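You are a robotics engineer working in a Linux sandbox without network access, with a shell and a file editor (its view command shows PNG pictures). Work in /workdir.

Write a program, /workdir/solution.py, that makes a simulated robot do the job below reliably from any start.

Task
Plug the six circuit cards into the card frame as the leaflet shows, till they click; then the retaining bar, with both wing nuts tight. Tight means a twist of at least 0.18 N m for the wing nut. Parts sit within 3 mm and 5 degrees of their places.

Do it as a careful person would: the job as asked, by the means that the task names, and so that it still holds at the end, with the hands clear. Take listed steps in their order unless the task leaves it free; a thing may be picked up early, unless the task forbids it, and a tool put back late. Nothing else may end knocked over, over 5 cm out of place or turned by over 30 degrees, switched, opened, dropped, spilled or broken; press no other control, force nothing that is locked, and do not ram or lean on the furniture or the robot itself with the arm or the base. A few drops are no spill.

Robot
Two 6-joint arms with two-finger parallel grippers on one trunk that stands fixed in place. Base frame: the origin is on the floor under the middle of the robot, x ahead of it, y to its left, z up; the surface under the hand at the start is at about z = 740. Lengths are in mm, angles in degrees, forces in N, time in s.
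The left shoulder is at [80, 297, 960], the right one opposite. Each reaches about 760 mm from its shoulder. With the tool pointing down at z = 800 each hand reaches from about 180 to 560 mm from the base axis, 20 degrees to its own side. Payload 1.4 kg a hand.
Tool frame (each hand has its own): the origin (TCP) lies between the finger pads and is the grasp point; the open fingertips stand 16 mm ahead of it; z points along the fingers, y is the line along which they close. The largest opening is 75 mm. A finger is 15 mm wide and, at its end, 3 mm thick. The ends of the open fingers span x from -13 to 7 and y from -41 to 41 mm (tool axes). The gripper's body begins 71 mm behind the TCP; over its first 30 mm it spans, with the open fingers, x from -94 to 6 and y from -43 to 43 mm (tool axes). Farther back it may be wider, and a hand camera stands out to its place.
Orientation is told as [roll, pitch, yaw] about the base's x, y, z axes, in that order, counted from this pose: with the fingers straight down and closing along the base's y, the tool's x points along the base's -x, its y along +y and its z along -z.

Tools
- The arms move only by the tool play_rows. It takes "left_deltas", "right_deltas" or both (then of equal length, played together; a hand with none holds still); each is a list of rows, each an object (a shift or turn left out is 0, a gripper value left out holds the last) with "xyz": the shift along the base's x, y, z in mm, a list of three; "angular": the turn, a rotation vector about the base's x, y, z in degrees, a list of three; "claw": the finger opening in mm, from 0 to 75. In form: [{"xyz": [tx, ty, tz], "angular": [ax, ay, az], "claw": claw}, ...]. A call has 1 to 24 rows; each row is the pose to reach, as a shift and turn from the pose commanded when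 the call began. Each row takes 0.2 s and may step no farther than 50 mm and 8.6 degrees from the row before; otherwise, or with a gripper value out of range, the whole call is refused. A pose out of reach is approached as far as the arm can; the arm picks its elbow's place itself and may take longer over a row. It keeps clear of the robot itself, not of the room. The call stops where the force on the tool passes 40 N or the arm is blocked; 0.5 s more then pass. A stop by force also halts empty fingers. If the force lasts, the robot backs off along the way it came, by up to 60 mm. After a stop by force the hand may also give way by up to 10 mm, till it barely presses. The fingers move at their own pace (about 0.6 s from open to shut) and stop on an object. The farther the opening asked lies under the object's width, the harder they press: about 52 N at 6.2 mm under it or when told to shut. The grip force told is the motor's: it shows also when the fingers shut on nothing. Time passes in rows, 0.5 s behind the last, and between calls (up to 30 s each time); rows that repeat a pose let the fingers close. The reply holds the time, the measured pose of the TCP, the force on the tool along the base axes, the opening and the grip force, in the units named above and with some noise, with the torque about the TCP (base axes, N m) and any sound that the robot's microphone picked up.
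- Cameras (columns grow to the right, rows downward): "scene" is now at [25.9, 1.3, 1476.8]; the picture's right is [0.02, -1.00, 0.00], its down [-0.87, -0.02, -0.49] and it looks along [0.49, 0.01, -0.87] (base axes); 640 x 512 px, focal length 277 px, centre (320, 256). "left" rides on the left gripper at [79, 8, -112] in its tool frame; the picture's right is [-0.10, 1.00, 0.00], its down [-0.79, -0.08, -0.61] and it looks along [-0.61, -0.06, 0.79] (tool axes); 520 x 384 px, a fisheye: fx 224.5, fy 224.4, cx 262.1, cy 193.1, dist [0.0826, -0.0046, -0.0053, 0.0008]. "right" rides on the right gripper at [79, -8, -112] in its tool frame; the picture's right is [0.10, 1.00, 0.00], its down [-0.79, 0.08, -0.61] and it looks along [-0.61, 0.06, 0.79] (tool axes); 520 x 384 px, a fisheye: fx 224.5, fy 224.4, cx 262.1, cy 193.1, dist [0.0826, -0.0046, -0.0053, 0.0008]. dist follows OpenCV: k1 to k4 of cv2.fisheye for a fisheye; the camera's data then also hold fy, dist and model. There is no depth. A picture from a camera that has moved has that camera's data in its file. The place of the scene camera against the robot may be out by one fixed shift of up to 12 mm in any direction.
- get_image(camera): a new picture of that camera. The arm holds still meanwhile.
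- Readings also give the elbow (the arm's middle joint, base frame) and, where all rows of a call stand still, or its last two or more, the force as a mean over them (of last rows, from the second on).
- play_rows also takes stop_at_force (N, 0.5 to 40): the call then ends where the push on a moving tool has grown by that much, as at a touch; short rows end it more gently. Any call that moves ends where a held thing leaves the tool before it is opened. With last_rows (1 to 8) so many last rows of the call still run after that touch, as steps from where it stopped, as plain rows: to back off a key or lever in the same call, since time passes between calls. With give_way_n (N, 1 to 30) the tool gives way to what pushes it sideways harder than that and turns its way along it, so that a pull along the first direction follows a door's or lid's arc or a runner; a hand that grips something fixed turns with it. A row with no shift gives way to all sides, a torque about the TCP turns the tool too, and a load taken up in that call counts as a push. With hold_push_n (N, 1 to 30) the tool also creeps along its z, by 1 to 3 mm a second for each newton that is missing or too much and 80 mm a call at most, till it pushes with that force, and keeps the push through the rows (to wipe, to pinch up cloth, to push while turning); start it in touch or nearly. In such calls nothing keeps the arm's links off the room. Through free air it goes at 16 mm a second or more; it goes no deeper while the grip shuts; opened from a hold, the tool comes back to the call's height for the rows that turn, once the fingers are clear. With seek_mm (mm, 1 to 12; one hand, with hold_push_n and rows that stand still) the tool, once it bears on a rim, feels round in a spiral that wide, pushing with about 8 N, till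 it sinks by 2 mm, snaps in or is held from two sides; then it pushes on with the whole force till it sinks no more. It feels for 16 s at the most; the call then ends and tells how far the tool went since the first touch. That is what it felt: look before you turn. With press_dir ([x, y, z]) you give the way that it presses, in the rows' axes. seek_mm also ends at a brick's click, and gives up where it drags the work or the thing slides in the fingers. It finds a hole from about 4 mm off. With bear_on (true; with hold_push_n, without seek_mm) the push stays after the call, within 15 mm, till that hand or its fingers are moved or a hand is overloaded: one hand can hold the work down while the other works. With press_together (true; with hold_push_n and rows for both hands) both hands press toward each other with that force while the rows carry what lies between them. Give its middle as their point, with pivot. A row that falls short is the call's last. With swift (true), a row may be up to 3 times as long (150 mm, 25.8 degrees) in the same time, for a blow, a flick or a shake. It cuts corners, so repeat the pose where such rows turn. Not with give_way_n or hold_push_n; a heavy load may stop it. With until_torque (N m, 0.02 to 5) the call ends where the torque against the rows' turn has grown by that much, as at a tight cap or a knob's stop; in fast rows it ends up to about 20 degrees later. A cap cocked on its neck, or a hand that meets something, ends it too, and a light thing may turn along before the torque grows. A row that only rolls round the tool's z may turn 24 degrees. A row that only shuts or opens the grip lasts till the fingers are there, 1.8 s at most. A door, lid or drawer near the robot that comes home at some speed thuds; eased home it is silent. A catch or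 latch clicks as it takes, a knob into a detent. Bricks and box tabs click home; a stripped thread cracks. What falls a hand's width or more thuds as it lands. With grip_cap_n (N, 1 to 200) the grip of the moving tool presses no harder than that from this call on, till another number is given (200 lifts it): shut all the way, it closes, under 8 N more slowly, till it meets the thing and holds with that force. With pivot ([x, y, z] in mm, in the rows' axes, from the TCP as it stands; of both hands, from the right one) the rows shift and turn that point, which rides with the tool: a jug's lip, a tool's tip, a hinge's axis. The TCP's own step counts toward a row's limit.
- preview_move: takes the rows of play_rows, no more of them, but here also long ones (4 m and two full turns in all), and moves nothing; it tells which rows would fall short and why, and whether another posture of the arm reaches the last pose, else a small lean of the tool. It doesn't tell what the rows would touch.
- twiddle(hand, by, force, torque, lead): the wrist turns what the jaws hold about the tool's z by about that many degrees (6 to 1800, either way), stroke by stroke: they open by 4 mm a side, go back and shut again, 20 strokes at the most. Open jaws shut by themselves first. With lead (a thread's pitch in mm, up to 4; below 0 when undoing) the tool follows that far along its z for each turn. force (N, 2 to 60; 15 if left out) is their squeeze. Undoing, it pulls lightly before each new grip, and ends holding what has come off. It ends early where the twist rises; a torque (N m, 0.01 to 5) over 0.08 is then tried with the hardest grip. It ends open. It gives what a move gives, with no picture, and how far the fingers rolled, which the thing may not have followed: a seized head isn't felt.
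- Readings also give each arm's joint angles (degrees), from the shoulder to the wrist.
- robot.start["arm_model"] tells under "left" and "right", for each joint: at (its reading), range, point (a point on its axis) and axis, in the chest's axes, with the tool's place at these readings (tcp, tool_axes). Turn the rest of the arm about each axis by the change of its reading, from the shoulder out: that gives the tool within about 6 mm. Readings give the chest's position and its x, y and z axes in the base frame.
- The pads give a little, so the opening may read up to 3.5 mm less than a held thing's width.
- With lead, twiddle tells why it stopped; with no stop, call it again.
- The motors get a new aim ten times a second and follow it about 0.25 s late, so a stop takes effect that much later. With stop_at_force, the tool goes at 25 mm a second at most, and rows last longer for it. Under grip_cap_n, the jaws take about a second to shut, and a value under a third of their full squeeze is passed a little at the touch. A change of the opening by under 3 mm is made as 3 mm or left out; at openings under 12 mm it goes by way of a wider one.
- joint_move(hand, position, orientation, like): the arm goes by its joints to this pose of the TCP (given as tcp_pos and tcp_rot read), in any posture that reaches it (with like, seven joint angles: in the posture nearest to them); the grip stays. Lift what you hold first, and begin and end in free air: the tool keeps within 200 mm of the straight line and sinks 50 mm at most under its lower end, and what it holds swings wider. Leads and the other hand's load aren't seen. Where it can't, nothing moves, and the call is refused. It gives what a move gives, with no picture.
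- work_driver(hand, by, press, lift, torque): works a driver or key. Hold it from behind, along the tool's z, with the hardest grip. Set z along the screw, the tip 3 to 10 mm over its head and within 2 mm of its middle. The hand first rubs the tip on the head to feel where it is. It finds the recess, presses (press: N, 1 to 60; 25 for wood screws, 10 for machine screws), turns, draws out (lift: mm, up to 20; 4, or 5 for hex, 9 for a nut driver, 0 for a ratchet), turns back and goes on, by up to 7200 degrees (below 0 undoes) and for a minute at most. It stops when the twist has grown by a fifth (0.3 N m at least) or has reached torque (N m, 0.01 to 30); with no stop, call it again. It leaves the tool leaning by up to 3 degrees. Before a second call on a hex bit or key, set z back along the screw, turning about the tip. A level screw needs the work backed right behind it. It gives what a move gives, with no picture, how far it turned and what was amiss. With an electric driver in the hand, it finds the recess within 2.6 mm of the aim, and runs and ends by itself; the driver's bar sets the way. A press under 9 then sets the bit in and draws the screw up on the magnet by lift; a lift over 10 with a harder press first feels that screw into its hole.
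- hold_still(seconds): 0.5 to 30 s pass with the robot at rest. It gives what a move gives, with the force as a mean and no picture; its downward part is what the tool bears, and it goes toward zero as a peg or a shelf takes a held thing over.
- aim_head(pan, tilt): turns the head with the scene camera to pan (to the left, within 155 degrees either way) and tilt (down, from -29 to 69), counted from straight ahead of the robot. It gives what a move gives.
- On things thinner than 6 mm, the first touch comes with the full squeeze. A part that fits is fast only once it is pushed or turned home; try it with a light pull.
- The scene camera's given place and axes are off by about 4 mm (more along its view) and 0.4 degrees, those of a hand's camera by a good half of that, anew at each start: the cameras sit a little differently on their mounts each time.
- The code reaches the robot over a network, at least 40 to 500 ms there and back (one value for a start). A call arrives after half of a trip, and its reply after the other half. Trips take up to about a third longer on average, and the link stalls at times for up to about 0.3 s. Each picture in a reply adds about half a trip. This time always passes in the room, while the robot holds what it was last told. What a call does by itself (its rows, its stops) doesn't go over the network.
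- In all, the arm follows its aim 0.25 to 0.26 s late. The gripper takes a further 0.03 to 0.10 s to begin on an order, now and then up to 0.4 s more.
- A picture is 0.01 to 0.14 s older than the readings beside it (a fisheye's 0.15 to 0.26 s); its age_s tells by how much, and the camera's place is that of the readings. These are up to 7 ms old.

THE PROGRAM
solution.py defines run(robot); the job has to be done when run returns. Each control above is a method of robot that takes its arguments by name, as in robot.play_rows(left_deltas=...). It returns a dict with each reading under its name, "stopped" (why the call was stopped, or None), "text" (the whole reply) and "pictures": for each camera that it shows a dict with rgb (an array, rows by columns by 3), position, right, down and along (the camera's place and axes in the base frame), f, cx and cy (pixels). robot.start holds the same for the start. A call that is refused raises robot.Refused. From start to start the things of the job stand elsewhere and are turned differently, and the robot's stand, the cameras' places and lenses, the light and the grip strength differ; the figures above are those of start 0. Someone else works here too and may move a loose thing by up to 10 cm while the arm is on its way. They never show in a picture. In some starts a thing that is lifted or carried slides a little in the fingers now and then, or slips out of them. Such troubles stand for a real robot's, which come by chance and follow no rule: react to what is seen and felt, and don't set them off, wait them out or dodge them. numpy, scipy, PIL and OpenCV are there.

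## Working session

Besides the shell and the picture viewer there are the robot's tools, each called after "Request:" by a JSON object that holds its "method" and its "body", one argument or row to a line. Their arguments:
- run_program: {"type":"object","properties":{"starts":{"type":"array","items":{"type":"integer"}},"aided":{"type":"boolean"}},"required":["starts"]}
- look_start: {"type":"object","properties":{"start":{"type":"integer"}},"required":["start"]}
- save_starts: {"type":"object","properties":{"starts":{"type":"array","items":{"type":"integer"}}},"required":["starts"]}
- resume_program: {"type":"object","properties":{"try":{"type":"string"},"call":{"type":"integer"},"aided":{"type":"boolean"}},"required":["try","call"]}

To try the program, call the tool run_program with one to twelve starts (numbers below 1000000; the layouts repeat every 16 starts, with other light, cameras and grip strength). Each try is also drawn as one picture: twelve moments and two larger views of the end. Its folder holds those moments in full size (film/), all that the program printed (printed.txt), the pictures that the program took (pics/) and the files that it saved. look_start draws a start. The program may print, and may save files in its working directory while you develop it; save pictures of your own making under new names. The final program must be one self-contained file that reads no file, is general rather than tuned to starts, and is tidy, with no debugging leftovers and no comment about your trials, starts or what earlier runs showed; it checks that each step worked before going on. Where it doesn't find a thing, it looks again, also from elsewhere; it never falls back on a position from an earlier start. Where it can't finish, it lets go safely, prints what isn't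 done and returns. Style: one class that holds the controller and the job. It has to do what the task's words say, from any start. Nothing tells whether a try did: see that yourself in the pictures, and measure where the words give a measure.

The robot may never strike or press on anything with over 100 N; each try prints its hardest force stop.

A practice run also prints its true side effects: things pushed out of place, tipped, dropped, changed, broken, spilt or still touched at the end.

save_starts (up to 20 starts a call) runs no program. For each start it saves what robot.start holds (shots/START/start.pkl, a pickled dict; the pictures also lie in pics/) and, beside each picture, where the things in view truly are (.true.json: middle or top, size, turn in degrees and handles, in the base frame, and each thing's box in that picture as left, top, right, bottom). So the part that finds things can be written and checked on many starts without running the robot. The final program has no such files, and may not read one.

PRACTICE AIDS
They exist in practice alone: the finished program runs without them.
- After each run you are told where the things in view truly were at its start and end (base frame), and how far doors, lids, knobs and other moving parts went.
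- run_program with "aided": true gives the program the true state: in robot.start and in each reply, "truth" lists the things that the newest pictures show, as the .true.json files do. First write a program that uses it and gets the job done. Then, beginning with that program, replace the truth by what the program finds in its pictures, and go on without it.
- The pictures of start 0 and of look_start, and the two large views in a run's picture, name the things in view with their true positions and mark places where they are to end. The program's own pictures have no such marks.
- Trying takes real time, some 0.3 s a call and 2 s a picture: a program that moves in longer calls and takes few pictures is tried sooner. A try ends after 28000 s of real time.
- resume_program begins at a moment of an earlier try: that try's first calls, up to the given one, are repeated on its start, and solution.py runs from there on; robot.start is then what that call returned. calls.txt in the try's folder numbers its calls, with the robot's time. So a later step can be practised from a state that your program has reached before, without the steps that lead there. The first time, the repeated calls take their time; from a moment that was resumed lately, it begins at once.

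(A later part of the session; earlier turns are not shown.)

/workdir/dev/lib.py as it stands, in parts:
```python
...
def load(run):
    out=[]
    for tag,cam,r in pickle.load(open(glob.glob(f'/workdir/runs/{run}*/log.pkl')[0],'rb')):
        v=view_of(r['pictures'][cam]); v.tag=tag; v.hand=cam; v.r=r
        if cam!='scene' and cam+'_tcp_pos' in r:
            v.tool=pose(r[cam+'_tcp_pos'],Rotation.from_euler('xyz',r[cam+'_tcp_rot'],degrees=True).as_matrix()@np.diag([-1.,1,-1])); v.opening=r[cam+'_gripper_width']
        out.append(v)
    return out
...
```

```bash
cd /workdir; ls runs; python3 - <<'EOF'
import pickle,numpy as np,glob
np.set_printoptions(precision=2,suppress=True,linewidth=200)
for d in sorted(glob.glob('runs/00[89]*')):
    R=pickle.load(open(d+'/rec.pkl','rb')); q0=R[26][0]
    for q,m,t,F,T in R: print('%6.1f %5.2f'%(t,(q-q0)[0]),(m-q0)*[1,1,-1,1,1,1],(q-m)*[1,1,-1,1,1,1])
    print()
EOF
```

```text
002_start3
003_start3
004_start0
005_start0
006_start0
007_start0
008_start15
008_start6
   7.0  2.00 [1.73 1.27 1.6  1.8  1.38 1.7 ] [0.27 0.73 0.4  0.2  0.62 0.3 ]
   8.7  2.10 [1.75 1.46 1.72 1.86 1.38 1.65] [0.35 0.64 0.38 0.24 0.72 0.45]
  10.4  2.20 [1.97 1.63 2.02 2.18 1.75 1.71] [0.23 0.57 0.18 0.02 0.45 0.49]
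  12.2  2.40 [2.02 1.64 1.96 2.1  1.74 1.66] [0.38 0.76 0.44 0.3  0.66 0.74]
  13.9  2.40 [2.03 1.65 1.99 2.11 1.74 1.67] [0.37 0.75 0.41 0.29 0.66 0.73]
  15.6  2.40 [2.04 1.67 2.01 2.13 1.74 1.68] [0.36 0.73 0.39 0.27 0.66 0.72]
  17.4  2.00 [1.99 1.68 2.03 2.12 1.73 1.62] [ 0.01  0.32 -0.03 -0.12  0.27  0.38]
  19.1  1.70 [1.85 1.63 1.97 1.91 1.66 1.65] [-0.15  0.07 -0.27 -0.21  0.04  0.05]
  20.8  1.40 [1.65 1.67 1.85 1.68 1.42 1.53] [-0.25 -0.27 -0.45 -0.28 -0.02 -0.13]
  22.5  1.10 [1.47 1.62 1.78 1.63 1.41 1.45] [-0.37 -0.52 -0.68 -0.53 -0.31 -0.35]
  24.2  0.80 [1.23 1.67 1.77 1.58 1.26 1.41] [-0.43 -0.87 -0.97 -0.78 -0.46 -0.61]
  25.9  0.50 [0.68 1.6  1.33 1.13 0.72 0.76] [-0.18 -1.1  -0.83 -0.63 -0.22 -0.26]
  27.8  0.20 [0.43 1.2  0.66 0.58 0.55 0.67] [-0.23 -1.   -0.46 -0.38 -0.35 -0.47]
  29.5 -0.10 [0.21 0.79 0.17 0.1  0.23 0.18] [-0.31 -0.89 -0.27 -0.2  -0.33 -0.28]
  31.2 -0.40 [-0.17  0.62  0.26  0.15 -0.02  0.07] [-0.23 -1.02 -0.66 -0.55 -0.38 -0.47]
  33.0 -0.50 [-0.31  0.4  -0.06 -0.21 -0.32 -0.3 ] [-0.19 -0.9  -0.44 -0.29 -0.18 -0.2 ]
  34.7 -0.60 [-0.38  0.41 -0.1  -0.26 -0.33 -0.36] [-0.22 -1.01 -0.5  -0.34 -0.27 -0.24]
  36.4 -0.60 [-0.38  0.41 -0.1  -0.26 -0.33 -0.36] [-0.22 -1.01 -0.5  -0.34 -0.27 -0.24]
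  38.1  0.00 [-0.11  0.31 -0.19 -0.25 -0.18 -0.3 ] [ 0.11 -0.31  0.19  0.25  0.18  0.3 ]
  40.0  0.50 [ 0.11  0.25  0.1   0.43 -0.09  0.07] [0.39 0.25 0.4  0.07 0.59 0.43]
  41.8  1.00 [0.68 0.27 0.06 0.35 0.51 0.61] [0.32 0.73 0.94 0.65 0.49 0.39]
  43.4  1.20 [0.84 0.56 0.77 0.86 0.61 0.79] [0.36 0.64 0.43 0.34 0.59 0.41]
  45.1  1.40 [1.13 0.66 0.73 0.75 0.97 0.79] [0.27 0.74 0.67 0.65 0.43 0.61]
  46.8 -2.00 [-1.56 -0.88 -1.64 -1.62 -1.6  -1.57] [-0.44 -1.12 -0.36 -0.38 -0.4  -0.43]
  48.6  2.00 [1.92 0.96 0.92 1.11 1.64 1.65] [0.08 1.04 1.08 0.89 0.36 0.35]
  50.4 -2.00 [-1.58 -0.95 -1.76 -1.56 -1.44 -1.58] [-0.42 -1.05 -0.24 -0.44 -0.56 -0.42]
  52.0  0.00 [-0.33 -0.86 -1.18 -0.75 -0.37 -0.62] [0.33 0.86 1.18 0.75 0.37 0.62]
  55.6  0.35 [ 0.48  0.79 -0.33 -1.08  0.85  0.34] [-0.13  0.03  0.   -0.23  0.06  0.11]
  58.5 -0.54 [-0.5   0.73 -0.47  0.44 -0.08  0.51] [-0.03 -0.15  0.11 -0.15  0.11  0.03]
  61.4 -0.74 [-0.84  0.09  0.22  0.65  0.01 -0.57] [ 0.1  -0.26  0.26 -0.05  0.03  0.28]
  64.4 -0.78 [-0.76 -0.11 -0.22 -0.24  1.24  0.95] [-0.03 -0.14  0.21 -0.03  0.05  0.06]
  67.3 -2.71 [-2.75 -1.64  0.03 -0.36  0.07 -0.06] [ 0.04 -0.24  0.14 -0.06  0.15  0.27]
  70.2  2.12 [ 2.09 -0.89  0.53  2.31  0.59  0.59] [ 0.03 -0.22 -0.15 -0.27  0.05  0.07]

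   8.4  2.00 [1.87 1.27 1.32 1.36 1.37 1.66] [0.13 0.73 0.68 0.64 0.63 0.34]
   9.5  2.10 [1.88 1.29 1.32 1.35 1.37 1.67] [0.22 0.81 0.78 0.75 0.73 0.43]
  10.6  2.20 [2.01 1.89 2.22 2.25 1.73 1.99] [ 0.19  0.31 -0.02 -0.05  0.47  0.21]
  11.7  2.40 [2.22 1.91 2.28 2.3  1.75 2.11] [0.18 0.49 0.12 0.1  0.65 0.29]
  12.8  2.40 [2.23 1.9  2.25 2.3  1.75 2.12] [0.17 0.5  0.15 0.1  0.65 0.28]
  13.9  2.40 [2.24 1.91 2.28 2.31 1.75 2.13] [0.16 0.49 0.12 0.09 0.65 0.27]
  15.0  2.00 [2.12 1.91 2.28 2.29 1.73 2.01] [-0.12  0.09 -0.28 -0.29  0.27 -0.01]
  16.1  1.70 [1.88 1.9  2.21 2.16 1.65 1.95] [-0.18 -0.2  -0.51 -0.46  0.05 -0.25]
  17.2  1.40 [1.66 1.89 2.03 1.98 1.49 1.83] [-0.26 -0.49 -0.63 -0.58 -0.09 -0.43]
  18.3  1.10 [1.38 1.75 1.63 1.54 1.47 1.34] [-0.28 -0.65 -0.53 -0.44 -0.37 -0.24]
  19.4  0.80 [1.1  1.4  0.94 1.08 1.16 1.24] [-0.3  -0.6  -0.14 -0.28 -0.36 -0.44]
  20.5  0.50 [0.95 1.38 0.9  1.06 1.2  0.99] [-0.45 -0.88 -0.4  -0.56 -0.7  -0.49]
  21.6  0.20 [0.46 1.26 0.93 1.05 0.39 0.48] [-0.26 -1.06 -0.73 -0.85 -0.19 -0.28]
  22.7 -0.10 [0.18 0.75 0.5  0.49 0.27 0.4 ] [-0.28 -0.85 -0.6  -0.59 -0.37 -0.5 ]
  23.8 -0.40 [-0.13  0.46  0.29  0.38 -0.13 -0.13] [-0.27 -0.86 -0.69 -0.78 -0.27 -0.27]
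  24.9 -0.50 [-0.14  0.44  0.27  0.37 -0.13 -0.14] [-0.36 -0.94 -0.77 -0.87 -0.37 -0.36]
  26.0 -0.60 [-0.24  0.44  0.24  0.33 -0.15 -0.25] [-0.36 -1.04 -0.84 -0.93 -0.45 -0.35]
  27.1 -0.60 [-0.25  0.42  0.21  0.32 -0.15 -0.26] [-0.35 -1.02 -0.81 -0.92 -0.45 -0.34]
  28.2  0.00 [-0.05  0.39  0.18  0.26 -0.07 -0.16] [ 0.05 -0.39 -0.18 -0.26  0.07  0.16]
  29.3  0.50 [ 0.12  0.4   0.21  0.35  0.02 -0.09] [0.38 0.1  0.29 0.15 0.48 0.59]
  30.4  1.00 [0.71 0.46 0.46 0.68 0.65 0.61] [0.29 0.54 0.54 0.32 0.35 0.39]
  31.5  1.20 [0.82 0.45 0.42 0.59 0.58 0.61] [0.38 0.75 0.78 0.61 0.62 0.59]
  32.7  1.40 [1.19 0.62 0.7  0.98 1.2  1.21] [0.21 0.78 0.7  0.42 0.2  0.19]
  33.8 -2.00 [-1.82 -1.16 -1.72 -1.72 -1.82 -1.83] [-0.18 -0.84 -0.28 -0.28 -0.18 -0.17]
  34.9  2.00 [1.62 0.74 0.75 1.1  1.57 1.28] [0.38 1.26 1.25 0.9  0.43 0.72]
  36.1 -2.00 [-1.57 -1.22 -1.9  -1.69 -1.47 -1.58] [-0.43 -0.78 -0.1  -0.31 -0.53 -0.42]
  37.2  0.00 [-0.25 -0.95 -0.55 -0.32 -0.25 -0.27] [0.25 0.95 0.55 0.32 0.25 0.27]
  40.1  0.35 [ 0.5   0.88 -0.53 -1.2   1.03  0.52] [-0.15 -0.06  0.2  -0.1  -0.13 -0.07]
  42.8 -0.54 [-0.43  0.68 -0.61  0.28 -0.01  0.51] [-0.11 -0.1   0.24  0.02  0.04  0.03]
  45.5 -0.74 [-0.72 -0.12  0.3   0.68  0.01 -0.45] [-0.02 -0.05  0.19 -0.08  0.03  0.16]
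  48.1 -0.78 [-0.83  0.06  0.11 -0.11  1.21  0.81] [ 0.05 -0.31 -0.12 -0.17  0.08  0.19]
  50.8 -2.71 [-2.63 -1.52  0.32 -0.15  0.29  0.29] [-0.08 -0.37 -0.15 -0.27 -0.08 -0.08]
  53.5  2.12 [ 2.07 -1.33  0.12  1.81  0.58  0.71] [ 0.04  0.22  0.25  0.23  0.06 -0.05]
```

```bash
cd /workdir; ls; ls src dev runs; cat src/04_const.py src/05_const.py src/10_geom.py src/15_kin.py
```

```text
dev
pics
runs
shots
solution.py
src
start0
tmp
dev:
base.py
e1.py
e2.py
e3.py
e4.py
e5.py
f1.py
f2.py
f3.py
g0.py
g1.py
k1.py
kin.py
kin0.py
lib.py
mont.py

runs:
002_start3
003_start3
004_start0
005_start0
006_start0
007_start0
008_start15
008_start6

src:
04_const.py
05_const.py
10_geom.py
15_kin.py
20_vision.py
30_models.py
SIDE = {'left': 1, 'right': -1}
DOWN = np.diag([-1.0, 1.0, -1.0])
JOINT_LOW = np.array([-148.0, -88.0, 22.0, -88.0, 2.0, -118.0])
JOINT_HIGH = np.array([173.0, 118.0, 175.0, 88.0, 178.0, 118.0])
JOINT_STIFFNESS = np.array([80.0, 80.0, 80.0, 10.0, 10.0, 10.0])   # N m per radian
# Red, green, blue as a lit top face shows them, and how far off that may be.
COLOURS = {
    'unknown': (128, 115, 100, 150), 'mat': (125, 112, 105, 35), 'wood': (235, 180, 112, 35),
    'steel': (170, 158, 140, 110), 'plate': (175, 160, 135, 80), 'panel': (170, 45, 32, 35),
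    'board': (170, 112, 62, 30), 'socket': (85, 125, 75, 25), 'guide': (48, 38, 34, 22),
    'hole': (20, 20, 15, 25), 'finger': (60, 50, 46, 30), 'gold': (215, 160, 50, 40),
    'part': (80, 100, 150, 35), 'yellow': (250, 200, 50, 35), 'blue': (85, 115, 190, 30),
    'red': (225, 55, 45, 35), 'white': (250, 240, 220, 35), 'green': (65, 165, 70, 35),
    'black': (70, 60, 58, 30)}
# ------------------------------------------------------------------ poses

def rot_x(deg):
    c, s = np.cos(np.radians(deg)), np.sin(np.radians(deg))
    return np.array([[1, 0, 0], [0, c, -s], [0, s, c]])


def rot_y(deg):
    c, s = np.cos(np.radians(deg)), np.sin(np.radians(deg))
    return np.array([[c, 0, s], [0, 1, 0], [-s, 0, c]])


def rot_z(deg):
    c, s = np.cos(np.radians(deg)), np.sin(np.radians(deg))
    return np.array([[c, -s, 0], [s, c, 0], [0, 0, 1]])


def rot_vec(degrees):
    return cv2.Rodrigues(np.radians(np.asarray(degrees, float)))[0]


def vec_of(rotation):
    return Rotation.from_matrix(rotation).as_rotvec(degrees=True)


def pose(place=(0, 0, 0), rotation=np.eye(3)):
    result = np.eye(4)
    result[:3, :3], result[:3, 3] = rotation, place
    return result


def flat(x, y, z, yaw=0.0):
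    return pose((x, y, z), rot_z(yaw))


def inv(a):
    return pose(-a[:3, :3].T @ a[:3, 3], a[:3, :3].T)


def carry(a, points):
    return np.asarray(points, float) @ a[:3, :3].T + a[:3, 3]


def nudge(step):
    """The pose for a shift (mm) and a rotation vector (degrees)."""
    return pose(step[:3], rot_vec(step[3:]))


def step_of(a):
    return np.r_[a[:3, 3], vec_of(a[:3, :3])]


def yaw_of(a):
    return np.degrees(np.arctan2(a[1, 0] - a[0, 1], a[0, 0] + a[1, 1]))


def wrap(deg, period=360.0):
    return (deg + period / 2) % period - period / 2


def unit(v):
    return v / np.maximum(norm(v, axis=-1, keepdims=True), 1e-9)


# ------------------------------------------------------------------ the arms

def arm_pose(hand, joints):
    """The tool's pose for the six joint angles."""
    s = SIDE[hand]
    base, shoulder, elbow, pitch, swing, roll = joints
    turn = rot_z(-s * base)
    place = np.array([60.0, 300.0 * s, 960.0]) + turn @ (20, 0, 0)
    for joint, link in ((rot_y(shoulder), (0, 0, 264)), (rot_y(elbow - 90), (245, 0, 60)),
                        (rot_y(pitch - 90), (0, 0, -74)),
                        (rot_x(s * (swing - 90)) @ rot_z(s * roll), (-44, 0, -166.3))):
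        turn = turn @ joint
        place = place + turn @ link
    return pose(place, turn @ DOWN)


def arm_joints(hand, tool):
    """The joint angles for a tool pose, elbow up; beyond reach the arm comes out straight."""
    s = SIDE[hand]
    wrist = carry(tool, (-44, 0, -166.3)) - (60, 300 * s, 960)
    bearing = np.degrees(np.arctan2(wrist[1], wrist[0]))
    m = rot_z(-bearing) @ tool[:3, :3] @ DOWN
    lean = np.arctan2(m[0, 2], m[2, 2])
    out = np.hypot(wrist[0], wrist[1]) - 20 + 74 * np.sin(lean)
    up = wrist[2] + 74 * np.cos(lean)
    upper, fore = 264.0, np.hypot(245, 60)
    fold = np.arccos(np.clip((out ** 2 + up ** 2 - upper ** 2 - fore ** 2) / (2 * upper * fore), -1, 1))
    shoulder = np.arctan2(out, up) - np.arctan2(fore * np.sin(fold), upper + fore * np.cos(fold))
    elbow = fold + np.arctan2(60, 245)
    joints = np.degrees([0, shoulder, elbow, lean + np.pi - shoulder - elbow,
                         np.pi / 2 - s * np.arcsin(np.clip(m[1, 2], -1, 1)),
                         s * np.arctan2(m[1, 0], m[1, 1])])
    joints[0] = -s * bearing
    return joints


def room_left(hand, tool):
    """Degrees to the nearest joint limit; below zero the pose is out of reach."""
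    joints = arm_joints(hand, tool)
    return min((joints - JOINT_LOW).min(), (JOINT_HIGH - joints).min())


def arm_jacobian(hand, joints):
    """Shift (mm) and turn (degrees) of the tool, in base axes, per degree of each joint."""
    here = arm_pose(hand, joints)
    moved = [arm_pose(hand, joints + 0.01 * axis) for axis in np.eye(6)]
    return np.array([np.r_[m[:3, 3] - here[:3, 3], vec_of(m[:3, :3] @ here[:3, :3].T)]
                     for m in moved]).T / 0.01


def aim(place, yaw, lean=0.0):
    """A tool pose: fingers down, leaning forward by `lean`, then turned to `yaw`."""
    return pose(place, rot_z(yaw) @ rot_y(-lean) @ DOWN)
```

```bash
cd /workdir; cat src/20_vision.py src/30_models.py
```

```text
# ------------------------------------------------------------------ solid models

def loft(bottom, top, colour, smooth=False):
    """The convex solid between two polygons; a smooth one shows only its outline."""
    bottom, top = np.asarray(bottom, float), np.asarray(top, float)
    middle = np.vstack([bottom, top]).mean(0)
    n = len(bottom)

    def plane(corners):
        normal = np.linalg.svd(corners - corners.mean(0))[2][2]
        normal = normal * np.sign(normal @ (corners.mean(0) - middle))
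        return np.r_[normal, normal @ corners.mean(0)]

    planes = [plane(np.array([bottom[i], bottom[(i + 1) % n], top[(i + 1) % n], top[i]]))
              for i in range(n)] + [plane(bottom), plane(top)]
    edges = []
    for i in range(n):
        j = (i + 1) % n
        edges += [(bottom[i], bottom[j], i, n, False), (top[i], top[j], i, n + 1, False),
                  (bottom[j], top[j], i, j, smooth)]
    return Bag(corners=np.vstack([bottom, top]), planes=np.array(planes), edges=edges,
               colour=colour)


def prism(outline, z0, z1, colour, smooth=False):
    return loft([(*p, z0) for p in outline], [(*p, z1) for p in outline], colour, smooth)


def box(xs, ys, zs, colour):
    return prism([(xs[i], ys[j]) for i, j in ((0, 0), (1, 0), (1, 1), (0, 1))], *zs, colour)


def ring(x, y, z, radius, sides=14, turn=0.0):
    angles = np.radians(turn + 360.0 * np.arange(sides) / sides)
    return [(x + radius * np.cos(a), y + radius * np.sin(a), z) for a in angles]


def rod(x, y, zs, radius, colour, top_radius=None):
    return loft(ring(x, y, zs[0], radius), ring(x, y, zs[1], top_radius or radius), colour, True)


def blind(solid):
    """The same solid as a mere backdrop or occluder: its own edges are not fitted."""
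    return Bag(**{**vars(solid), 'edges': []})


def placed(solids, where):
    """The solids, carried to a pose."""
    result = []
    for solid in solids:
        normals = solid.planes[:, :3] @ where[:3, :3].T
        result.append(Bag(
            corners=carry(where, solid.corners), colour=solid.colour,
            planes=np.c_[normals, solid.planes[:, 3] + normals @ where[:3, 3]],
            edges=[(carry(where, a), carry(where, b), *rest) for a, b, *rest in solid.edges]))
    return result


def model_of(solids, spacing=3.0):
    """Solids with points strung along their edges, ready for fitting."""
    points, tangents, sides, outline = [], [], [], []
    for solid in solids:
        for a, b, one, other, outline_only in solid.edges:
            count = max(1, int(round(norm(b - a) / spacing)))
            points += [a + (b - a) * (k + 0.5) / count for k in range(count)]
            tangents += [unit(b - a)] * count
            sides += [solid.planes[[one, other], :3]] * count
            outline += [outline_only] * count
    centres = np.array([(s.corners.min(0) + s.corners.max(0)) / 2 for s in solids])
    return Bag(solids=solids, points=np.array(points), tangents=np.array(tangents),
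               sides=np.array(sides), outline=np.array(outline), centres=centres,
               radii=np.array([norm(s.corners - c, axis=1).max()
                               for s, c in zip(solids, centres)]))


def cast(model, eye, rays):
    """Distance, solid and face normal of the first thing that each unit ray meets."""
    distance = np.full(len(rays), np.inf)
    which = np.full(len(rays), -1)
    normal = np.zeros((len(rays), 3))
    offsets = model.centres - eye
    near = (offsets ** 2).sum(1) - np.maximum(rays @ offsets.T, 0) ** 2 < model.radii ** 2
    for index in np.flatnonzero(near.any(0)):
        planes = model.solids[index].planes
        rows = np.flatnonzero(near[:, index])
        slope = rays[rows] @ planes[:, :3].T
        slope[np.abs(slope) < 1e-9] = 1e-9
        reach = (planes[:, 3] - planes[:, :3] @ eye) / slope
        entries = np.where(slope < 0, reach, -np.inf)
        enter = entries.max(1)
        hit = ((enter < np.where(slope > 0, reach, np.inf).min(1)) & (enter > 0)
               & (enter < distance[rows]))
        distance[rows[hit]], which[rows[hit]] = enter[hit], index
        normal[rows[hit]] = planes[entries[hit].argmax(1), :3]
    return distance, which, normal


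def paint(model, eye, rays):
    """The colour expected along each ray, how far it may be trusted, and the solid seen."""
    _, which, normal = cast(model, eye, rays)
    table = np.array([COLOURS[s.colour] for s in model.solids] + [COLOURS['unknown']], float)
    shade = np.where(which < 0, 1.0, 0.62 + 0.38 * np.clip(normal[:, 2], 0, 1))
    return table[which, :3] * shade[:, None], table[which, 3] * shade, which


# ------------------------------------------------------------------ pictures

def view_of(picture):
    """A picture with its lens and its camera's pose as read."""
    axes = np.c_[picture['right'], picture['down'], picture['along']]
    image = np.asarray(picture['rgb'], np.float32)
    view = Bag(raw=image, image=image, focal=np.array([picture['f'], picture.get('fy', picture['f'])]),
               centre=np.array([picture['cx'], picture['cy']]) - 0.5, dist=picture.get('dist'),
               pose=pose(picture['position'], Rotation.from_matrix(axes).as_matrix()),
               free=np.zeros(image.shape[:2], np.float32))
    view.free[3:-3, 3:-3] = 1
    if view.dist is not None:
        rows, columns = np.indices(image.shape[:2])
        view.free[np.hypot(columns - view.centre[0], rows - view.centre[1]) > 252] = 0
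    return view


def bend(view, angle):
    return angle * np.polyval([*view.dist[::-1], 1.0], angle ** 2)


def project(view, points):
    """Pixels of points given in the camera's frame."""
    if view.dist is None:
        return points[..., :2] / np.maximum(points[..., 2:], 1e-3) * view.focal + view.centre
    aside = np.maximum(norm(points[..., :2], axis=-1, keepdims=True), 1e-9)
    radius = bend(view, np.minimum(np.arctan2(aside, points[..., 2:]), 1.5))
    return points[..., :2] / aside * radius * view.focal + view.centre


def rays_of(view, pixels):
    """Unit rays through pixels, in the camera's frame."""
    plane = (np.asarray(pixels, float) - view.centre) / view.focal
    if view.dist is None:
        return unit(np.concatenate([plane, np.ones_like(plane[..., :1])], -1))
    angles = np.linspace(0, 1.5, 300)
    angle = np.interp(norm(plane, axis=-1, keepdims=True), bend(view, angles), angles)
    return np.concatenate([unit(plane) * np.sin(angle), np.cos(angle)], -1)


def sample(image, pixels, mode=cv2.INTER_LINEAR):
    """Image values at an (n, m, 2) array of pixels."""
    return cv2.remap(image, np.ascontiguousarray(pixels, np.float32), None, mode)


def visible_edges(view, model, seen):
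    """Edge points that show when the model has the pose `seen` in the camera's frame."""
    eye = inv(seen)[:3, 3]
    facing = np.einsum('nkd,nd->nk', model.sides, eye - model.points) > 0
    index = np.flatnonzero(np.where(model.outline, facing[:, 0] != facing[:, 1], facing.any(1)))
    pixels = project(view, carry(seen, model.points[index]))
    index = index[sample(view.free, pixels[None])[0] > 0.99] if len(index) else index
    offsets = model.points[index] - eye
    index = index[cast(model, eye, unit(offsets))[0] > norm(offsets, axis=1) - 0.35]
    points = model.points[index]
    pixels = project(view, carry(seen, points))
    along = project(view, carry(seen, points + 0.1 * model.tangents[index])) - pixels
    scale = view.focal[0] / norm(points - eye, axis=1)
    keep = norm(along, axis=1) > 0.025 * scale
    along = unit(along[keep])
    return index[keep], pixels[keep], np.c_[-along[:, 1], along[:, 0]]


def edge_evidence(view, model, seen, span):
    """For each visible edge point, how much the picture looks like that edge along its normal."""
    index, pixels, normals = visible_edges(view, model, seen)
    if len(index) < 4:
        return None
    back = inv(seen)
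    (lo, lo_doubt, _), (hi, hi_doubt, _) = (
        paint(model, back[:3, 3], rays_of(view, pixels + s * normals) @ back[:3, :3].T)
        for s in (-0.9, 0.9))
    contrast = hi - lo
    strength = norm(contrast, axis=1)
    doubt = np.maximum(lo_doubt, hi_doubt)
    signed = strength > doubt
    offsets = np.arange(-span - 1, span + 1.01, 0.5)
    grid = pixels[:, None] + offsets[:, None] * normals[:, None]
    along = np.c_[normals[:, 1], -normals[:, 0]][:, None]
    profile = sum(sample(view.image, grid + s * along, cv2.INTER_CUBIC) for s in (-0.8, 0, 0.8)) / 3
    slope = profile[:, 2:] - profile[:, :-2]
    response = np.where(signed[:, None], np.einsum('nkc,nc->nk', slope, unit(contrast)),
                        norm(slope, axis=2))
    response = np.maximum(response, 0) * (sample(view.free, grid)[:, 1:-1] > 0.99)
    left, mid, right = response[:, :-2], response[:, 1:-1], response[:, 2:]
    peak = (mid > left) & (mid >= right)
    place = offsets[2:-2] + 0.25 * (left - right) / np.minimum(left - 2 * mid + right, -1e-6)
    score = np.where(peak, mid ** 2 / (mid ** 2 + 22.0 ** 2), 0)
    best = np.argsort(-score, axis=1)[:, :5]
    weight = np.where(signed, np.clip(strength / 70, 0.3, 1), 0.5)
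    keep = (strength > 8) | (doubt > 60)
    return Bag(index=index[keep], points=model.points[index[keep]], pixels=pixels[keep],
               normals=normals[keep], weight=weight[keep],
               place=np.take_along_axis(np.clip(place, -span, span), best, 1)[keep],
               score=np.take_along_axis(score, best, 1)[keep])


def edge_terms(view, evidence, seen, blur):
    """Jacobian, residuals and weights of the edge points for a small move in the model's frame."""
    def offset(shift):
        pixels = project(view, carry(seen, evidence.points + shift))
        return ((pixels - evidence.pixels) * evidence.normals).sum(1)

    now = offset(0.0)
    gradient = np.stack([(offset(0.05 * axis) - now) / 0.05 for axis in np.eye(3)], 1)
    jacobian = np.c_[gradient, np.radians(np.cross(evidence.points, gradient))]
    miss = evidence.place - now[:, None]
    belief = evidence.score * np.exp(-0.5 * (miss / blur) ** 2)
    total = belief.sum(1) + 1e-9
    support = total / (total + 0.15)
    return jacobian, (belief * miss).sum(1) / total, evidence.weight * support


def fit_edges(views, model, start, spread, spans=(10, 5, 3), prior=None):
    """Refine a model's pose in one or more views.

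    `views` pairs each view with the pose that leads from the frame of `start` to its
    camera. `spread` tells how far (mm, degrees, in the model's frame) the pose may lie
    from `prior`. The result's quality is the share of edge points found where they belong.
    """
    prior = start if prior is None else prior
    spread = np.asarray(spread, float)
    stiffness = np.diag(spread ** -2.0) if spread.ndim == 1 else np.linalg.inv(spread)
    found = Bag(pose=start, quality=0.0, count=0, spread=np.linalg.inv(stiffness))
    for span in spans:
        evidence = [(view, to_camera, edge_evidence(view, model, to_camera @ found.pose, span))
                    for view, to_camera in views]
        evidence = [e for e in evidence if e[2] is not None and len(e[2].index) > 3]
        if not evidence:
            return Bag(**{**vars(found), 'quality': 0.0})
        for blur in np.geomspace(0.55 * span, max(0.2 * span, 0.7), 6):
            terms = [edge_terms(view, e, to_camera @ found.pose, blur)
                     for view, to_camera, e in evidence]
            jacobian, miss, weight = (np.concatenate(part) for part in zip(*terms))
            weighted = jacobian.T * weight / max(blur, 1.0) ** 2
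            normal = weighted @ jacobian + stiffness
            pull = weighted @ miss - stiffness @ step_of(inv(prior) @ found.pose)
            found.pose = found.pose @ nudge(np.linalg.solve(normal, pull))
        found.quality = weight.sum() / sum(e.weight.sum() for _, _, e in evidence)
        found.count, found.spread = len(weight), np.linalg.inv(normal)
    return found


def plan_view(view, camera, middle, half, pitch):
    """The picture laid out on a level plane round `middle`: colours, validity and plane points."""
    ticks = np.arange(-round(half / pitch), round(half / pitch) + 1) * pitch
    points = np.stack(np.broadcast_arrays(ticks[:, None], ticks[None, :], 0.0), -1) + middle
    pixels = project(view, carry(inv(camera), points))
    coarse = pitch * view.focal[0] / norm(camera[:3, 3] - middle)
    image = cv2.GaussianBlur(view.image, (0, 0), max(0.45 * coarse, 0.3))
    return sample(image, pixels), (sample(view.free, pixels) > 0.99).astype(np.float32), points


def opponent(colours):
    """Brightness and two stressed colour differences, which shading alters little."""
    r, g, b = np.moveaxis(np.log(colours + 12.0), -1, 0)
    return np.stack([(r + g + b) / 3, 2.5 * (r - g), 1.5 * (g - b)], -1).astype(np.float32)


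def match(view, camera, model, guess, height, size, reach, turns, pitch):
    """Correlate the model's looks with the picture over level shifts and turns about the vertical.

    `size` is the template's radius on the plane `height` above the guess. Returns
    (score, pose) for each turn, best first.
    """
    middle = guess[:3, 3] + (0, 0, height)
    image, valid, points = plan_view(view, camera, middle, size + reach, pitch)
    image = opponent(image) * valid[..., None]
    rim = round((size + reach) / pitch) - round(size / pitch)
    inner = points[rim:len(points) - rim, rim:len(points) - rim]
    results = []

    def slide(big, small):
        return cv2.matchTemplate(big, np.ascontiguousarray(small, np.float32), cv2.TM_CCORR)

    for turn in turns:
        trial = pose(guess[:3, 3], rot_z(turn) @ guess[:3, :3])
        eye = carry(inv(trial), camera[:3, 3])
        colour, doubt, which = paint(model, eye, unit(carry(inv(trial), inner.reshape(-1, 3)) - eye))
        mask = ((which >= 0) * np.minimum(1, (45 / doubt) ** 2)).reshape(inner.shape[:2])
        looks = opponent(cv2.GaussianBlur(colour.reshape(inner.shape), (0, 0), 0.6))
        count = np.maximum(slide(valid, mask), 1e-3)
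        cross, image_power = slide(image, looks * mask[..., None]), slide((image ** 2).sum(2), mask)
        looks_power = slide(valid, (looks ** 2).sum(2) * mask)
        for c in range(3):
            image_sum = slide(np.ascontiguousarray(image[..., c]), mask)
            looks_sum = slide(valid, looks[..., c] * mask)
            cross -= image_sum * looks_sum / count
            image_power -= image_sum ** 2 / count
            looks_power -= looks_sum ** 2 / count
        share = count / max(mask.sum(), 1e-3)
        score = cross / np.sqrt(np.maximum(image_power * looks_power, 1e-3 * count ** 2))
        score *= np.clip(share / 0.7, 0, 1) ** 0.5
        i, j = np.unravel_index(score.argmax(), score.shape)
        results.append((float(score[i, j]), pose(((i - rim) * pitch, (j - rim) * pitch, 0)) @ trial))
    return sorted(results, key=lambda result: -result[0])


# ------------------------------------------------------------------ the things

def finger_solids(hand, opening):
    """Both fingers in the tool's frame."""
    solids = []
    for side in (-1, 1):
        short = (side == 1) == (hand == 'left')
        sections = [(15.1, 5.9, -4.5, 0.0, 2.8), (-14.1, 7.6, -29.3, 0.4, 6.7),
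                    (-50.9, 7.4, -52.5, 1.6, 22.3) if short else (-56.8, 7.9, -62.0, 0.8, 24.2),
                    (-68.0, 7.9, -70.0, 1.6, 23.5)]
        rings = [[(x, side * (opening / 2 + y), z)
                  for x, y in ((near, inner), (near, outer), (far, outer), (far, inner))]
                 for z, near, far, inner, outer in sections]
        solids += [loft(a, b, 'finger') for a, b in zip(rings, rings[1:])]
    return solids


def hide(view, solids, seen, margin=3):
    """Mark what the solids cover in the picture as not to be used."""
    covered = np.zeros(view.free.shape, np.uint8)
    for solid in solids:
        steps = np.linspace(0, 1, 6)[:, None]
        points = np.vstack([a + (b - a) * steps for a, b, *_ in solid.edges])
        outline = cv2.convexHull(np.round(project(view, carry(seen, points))).astype(np.int32))
        cv2.fillConvexPoly(covered, outline, 1)
    view.free[cv2.dilate(covered, np.ones((2 * margin + 1,) * 2, np.uint8)) > 0] = 0


def hide_gripper(view, hand, opening, mount):
    reach = max(opening / 2 + 27, 47)
    body = [box((-90, 12), (-reach, reach), (-80, -66), 'finger'),
            box((-90, 8), (-47, 47), (-105, -75), 'finger'),
            box((-80, -5), (-36, 36), (-190, -100), 'finger')]
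    hide(view, finger_solids(hand, opening), inv(mount), 2)
    hide(view, body, inv(mount))
```

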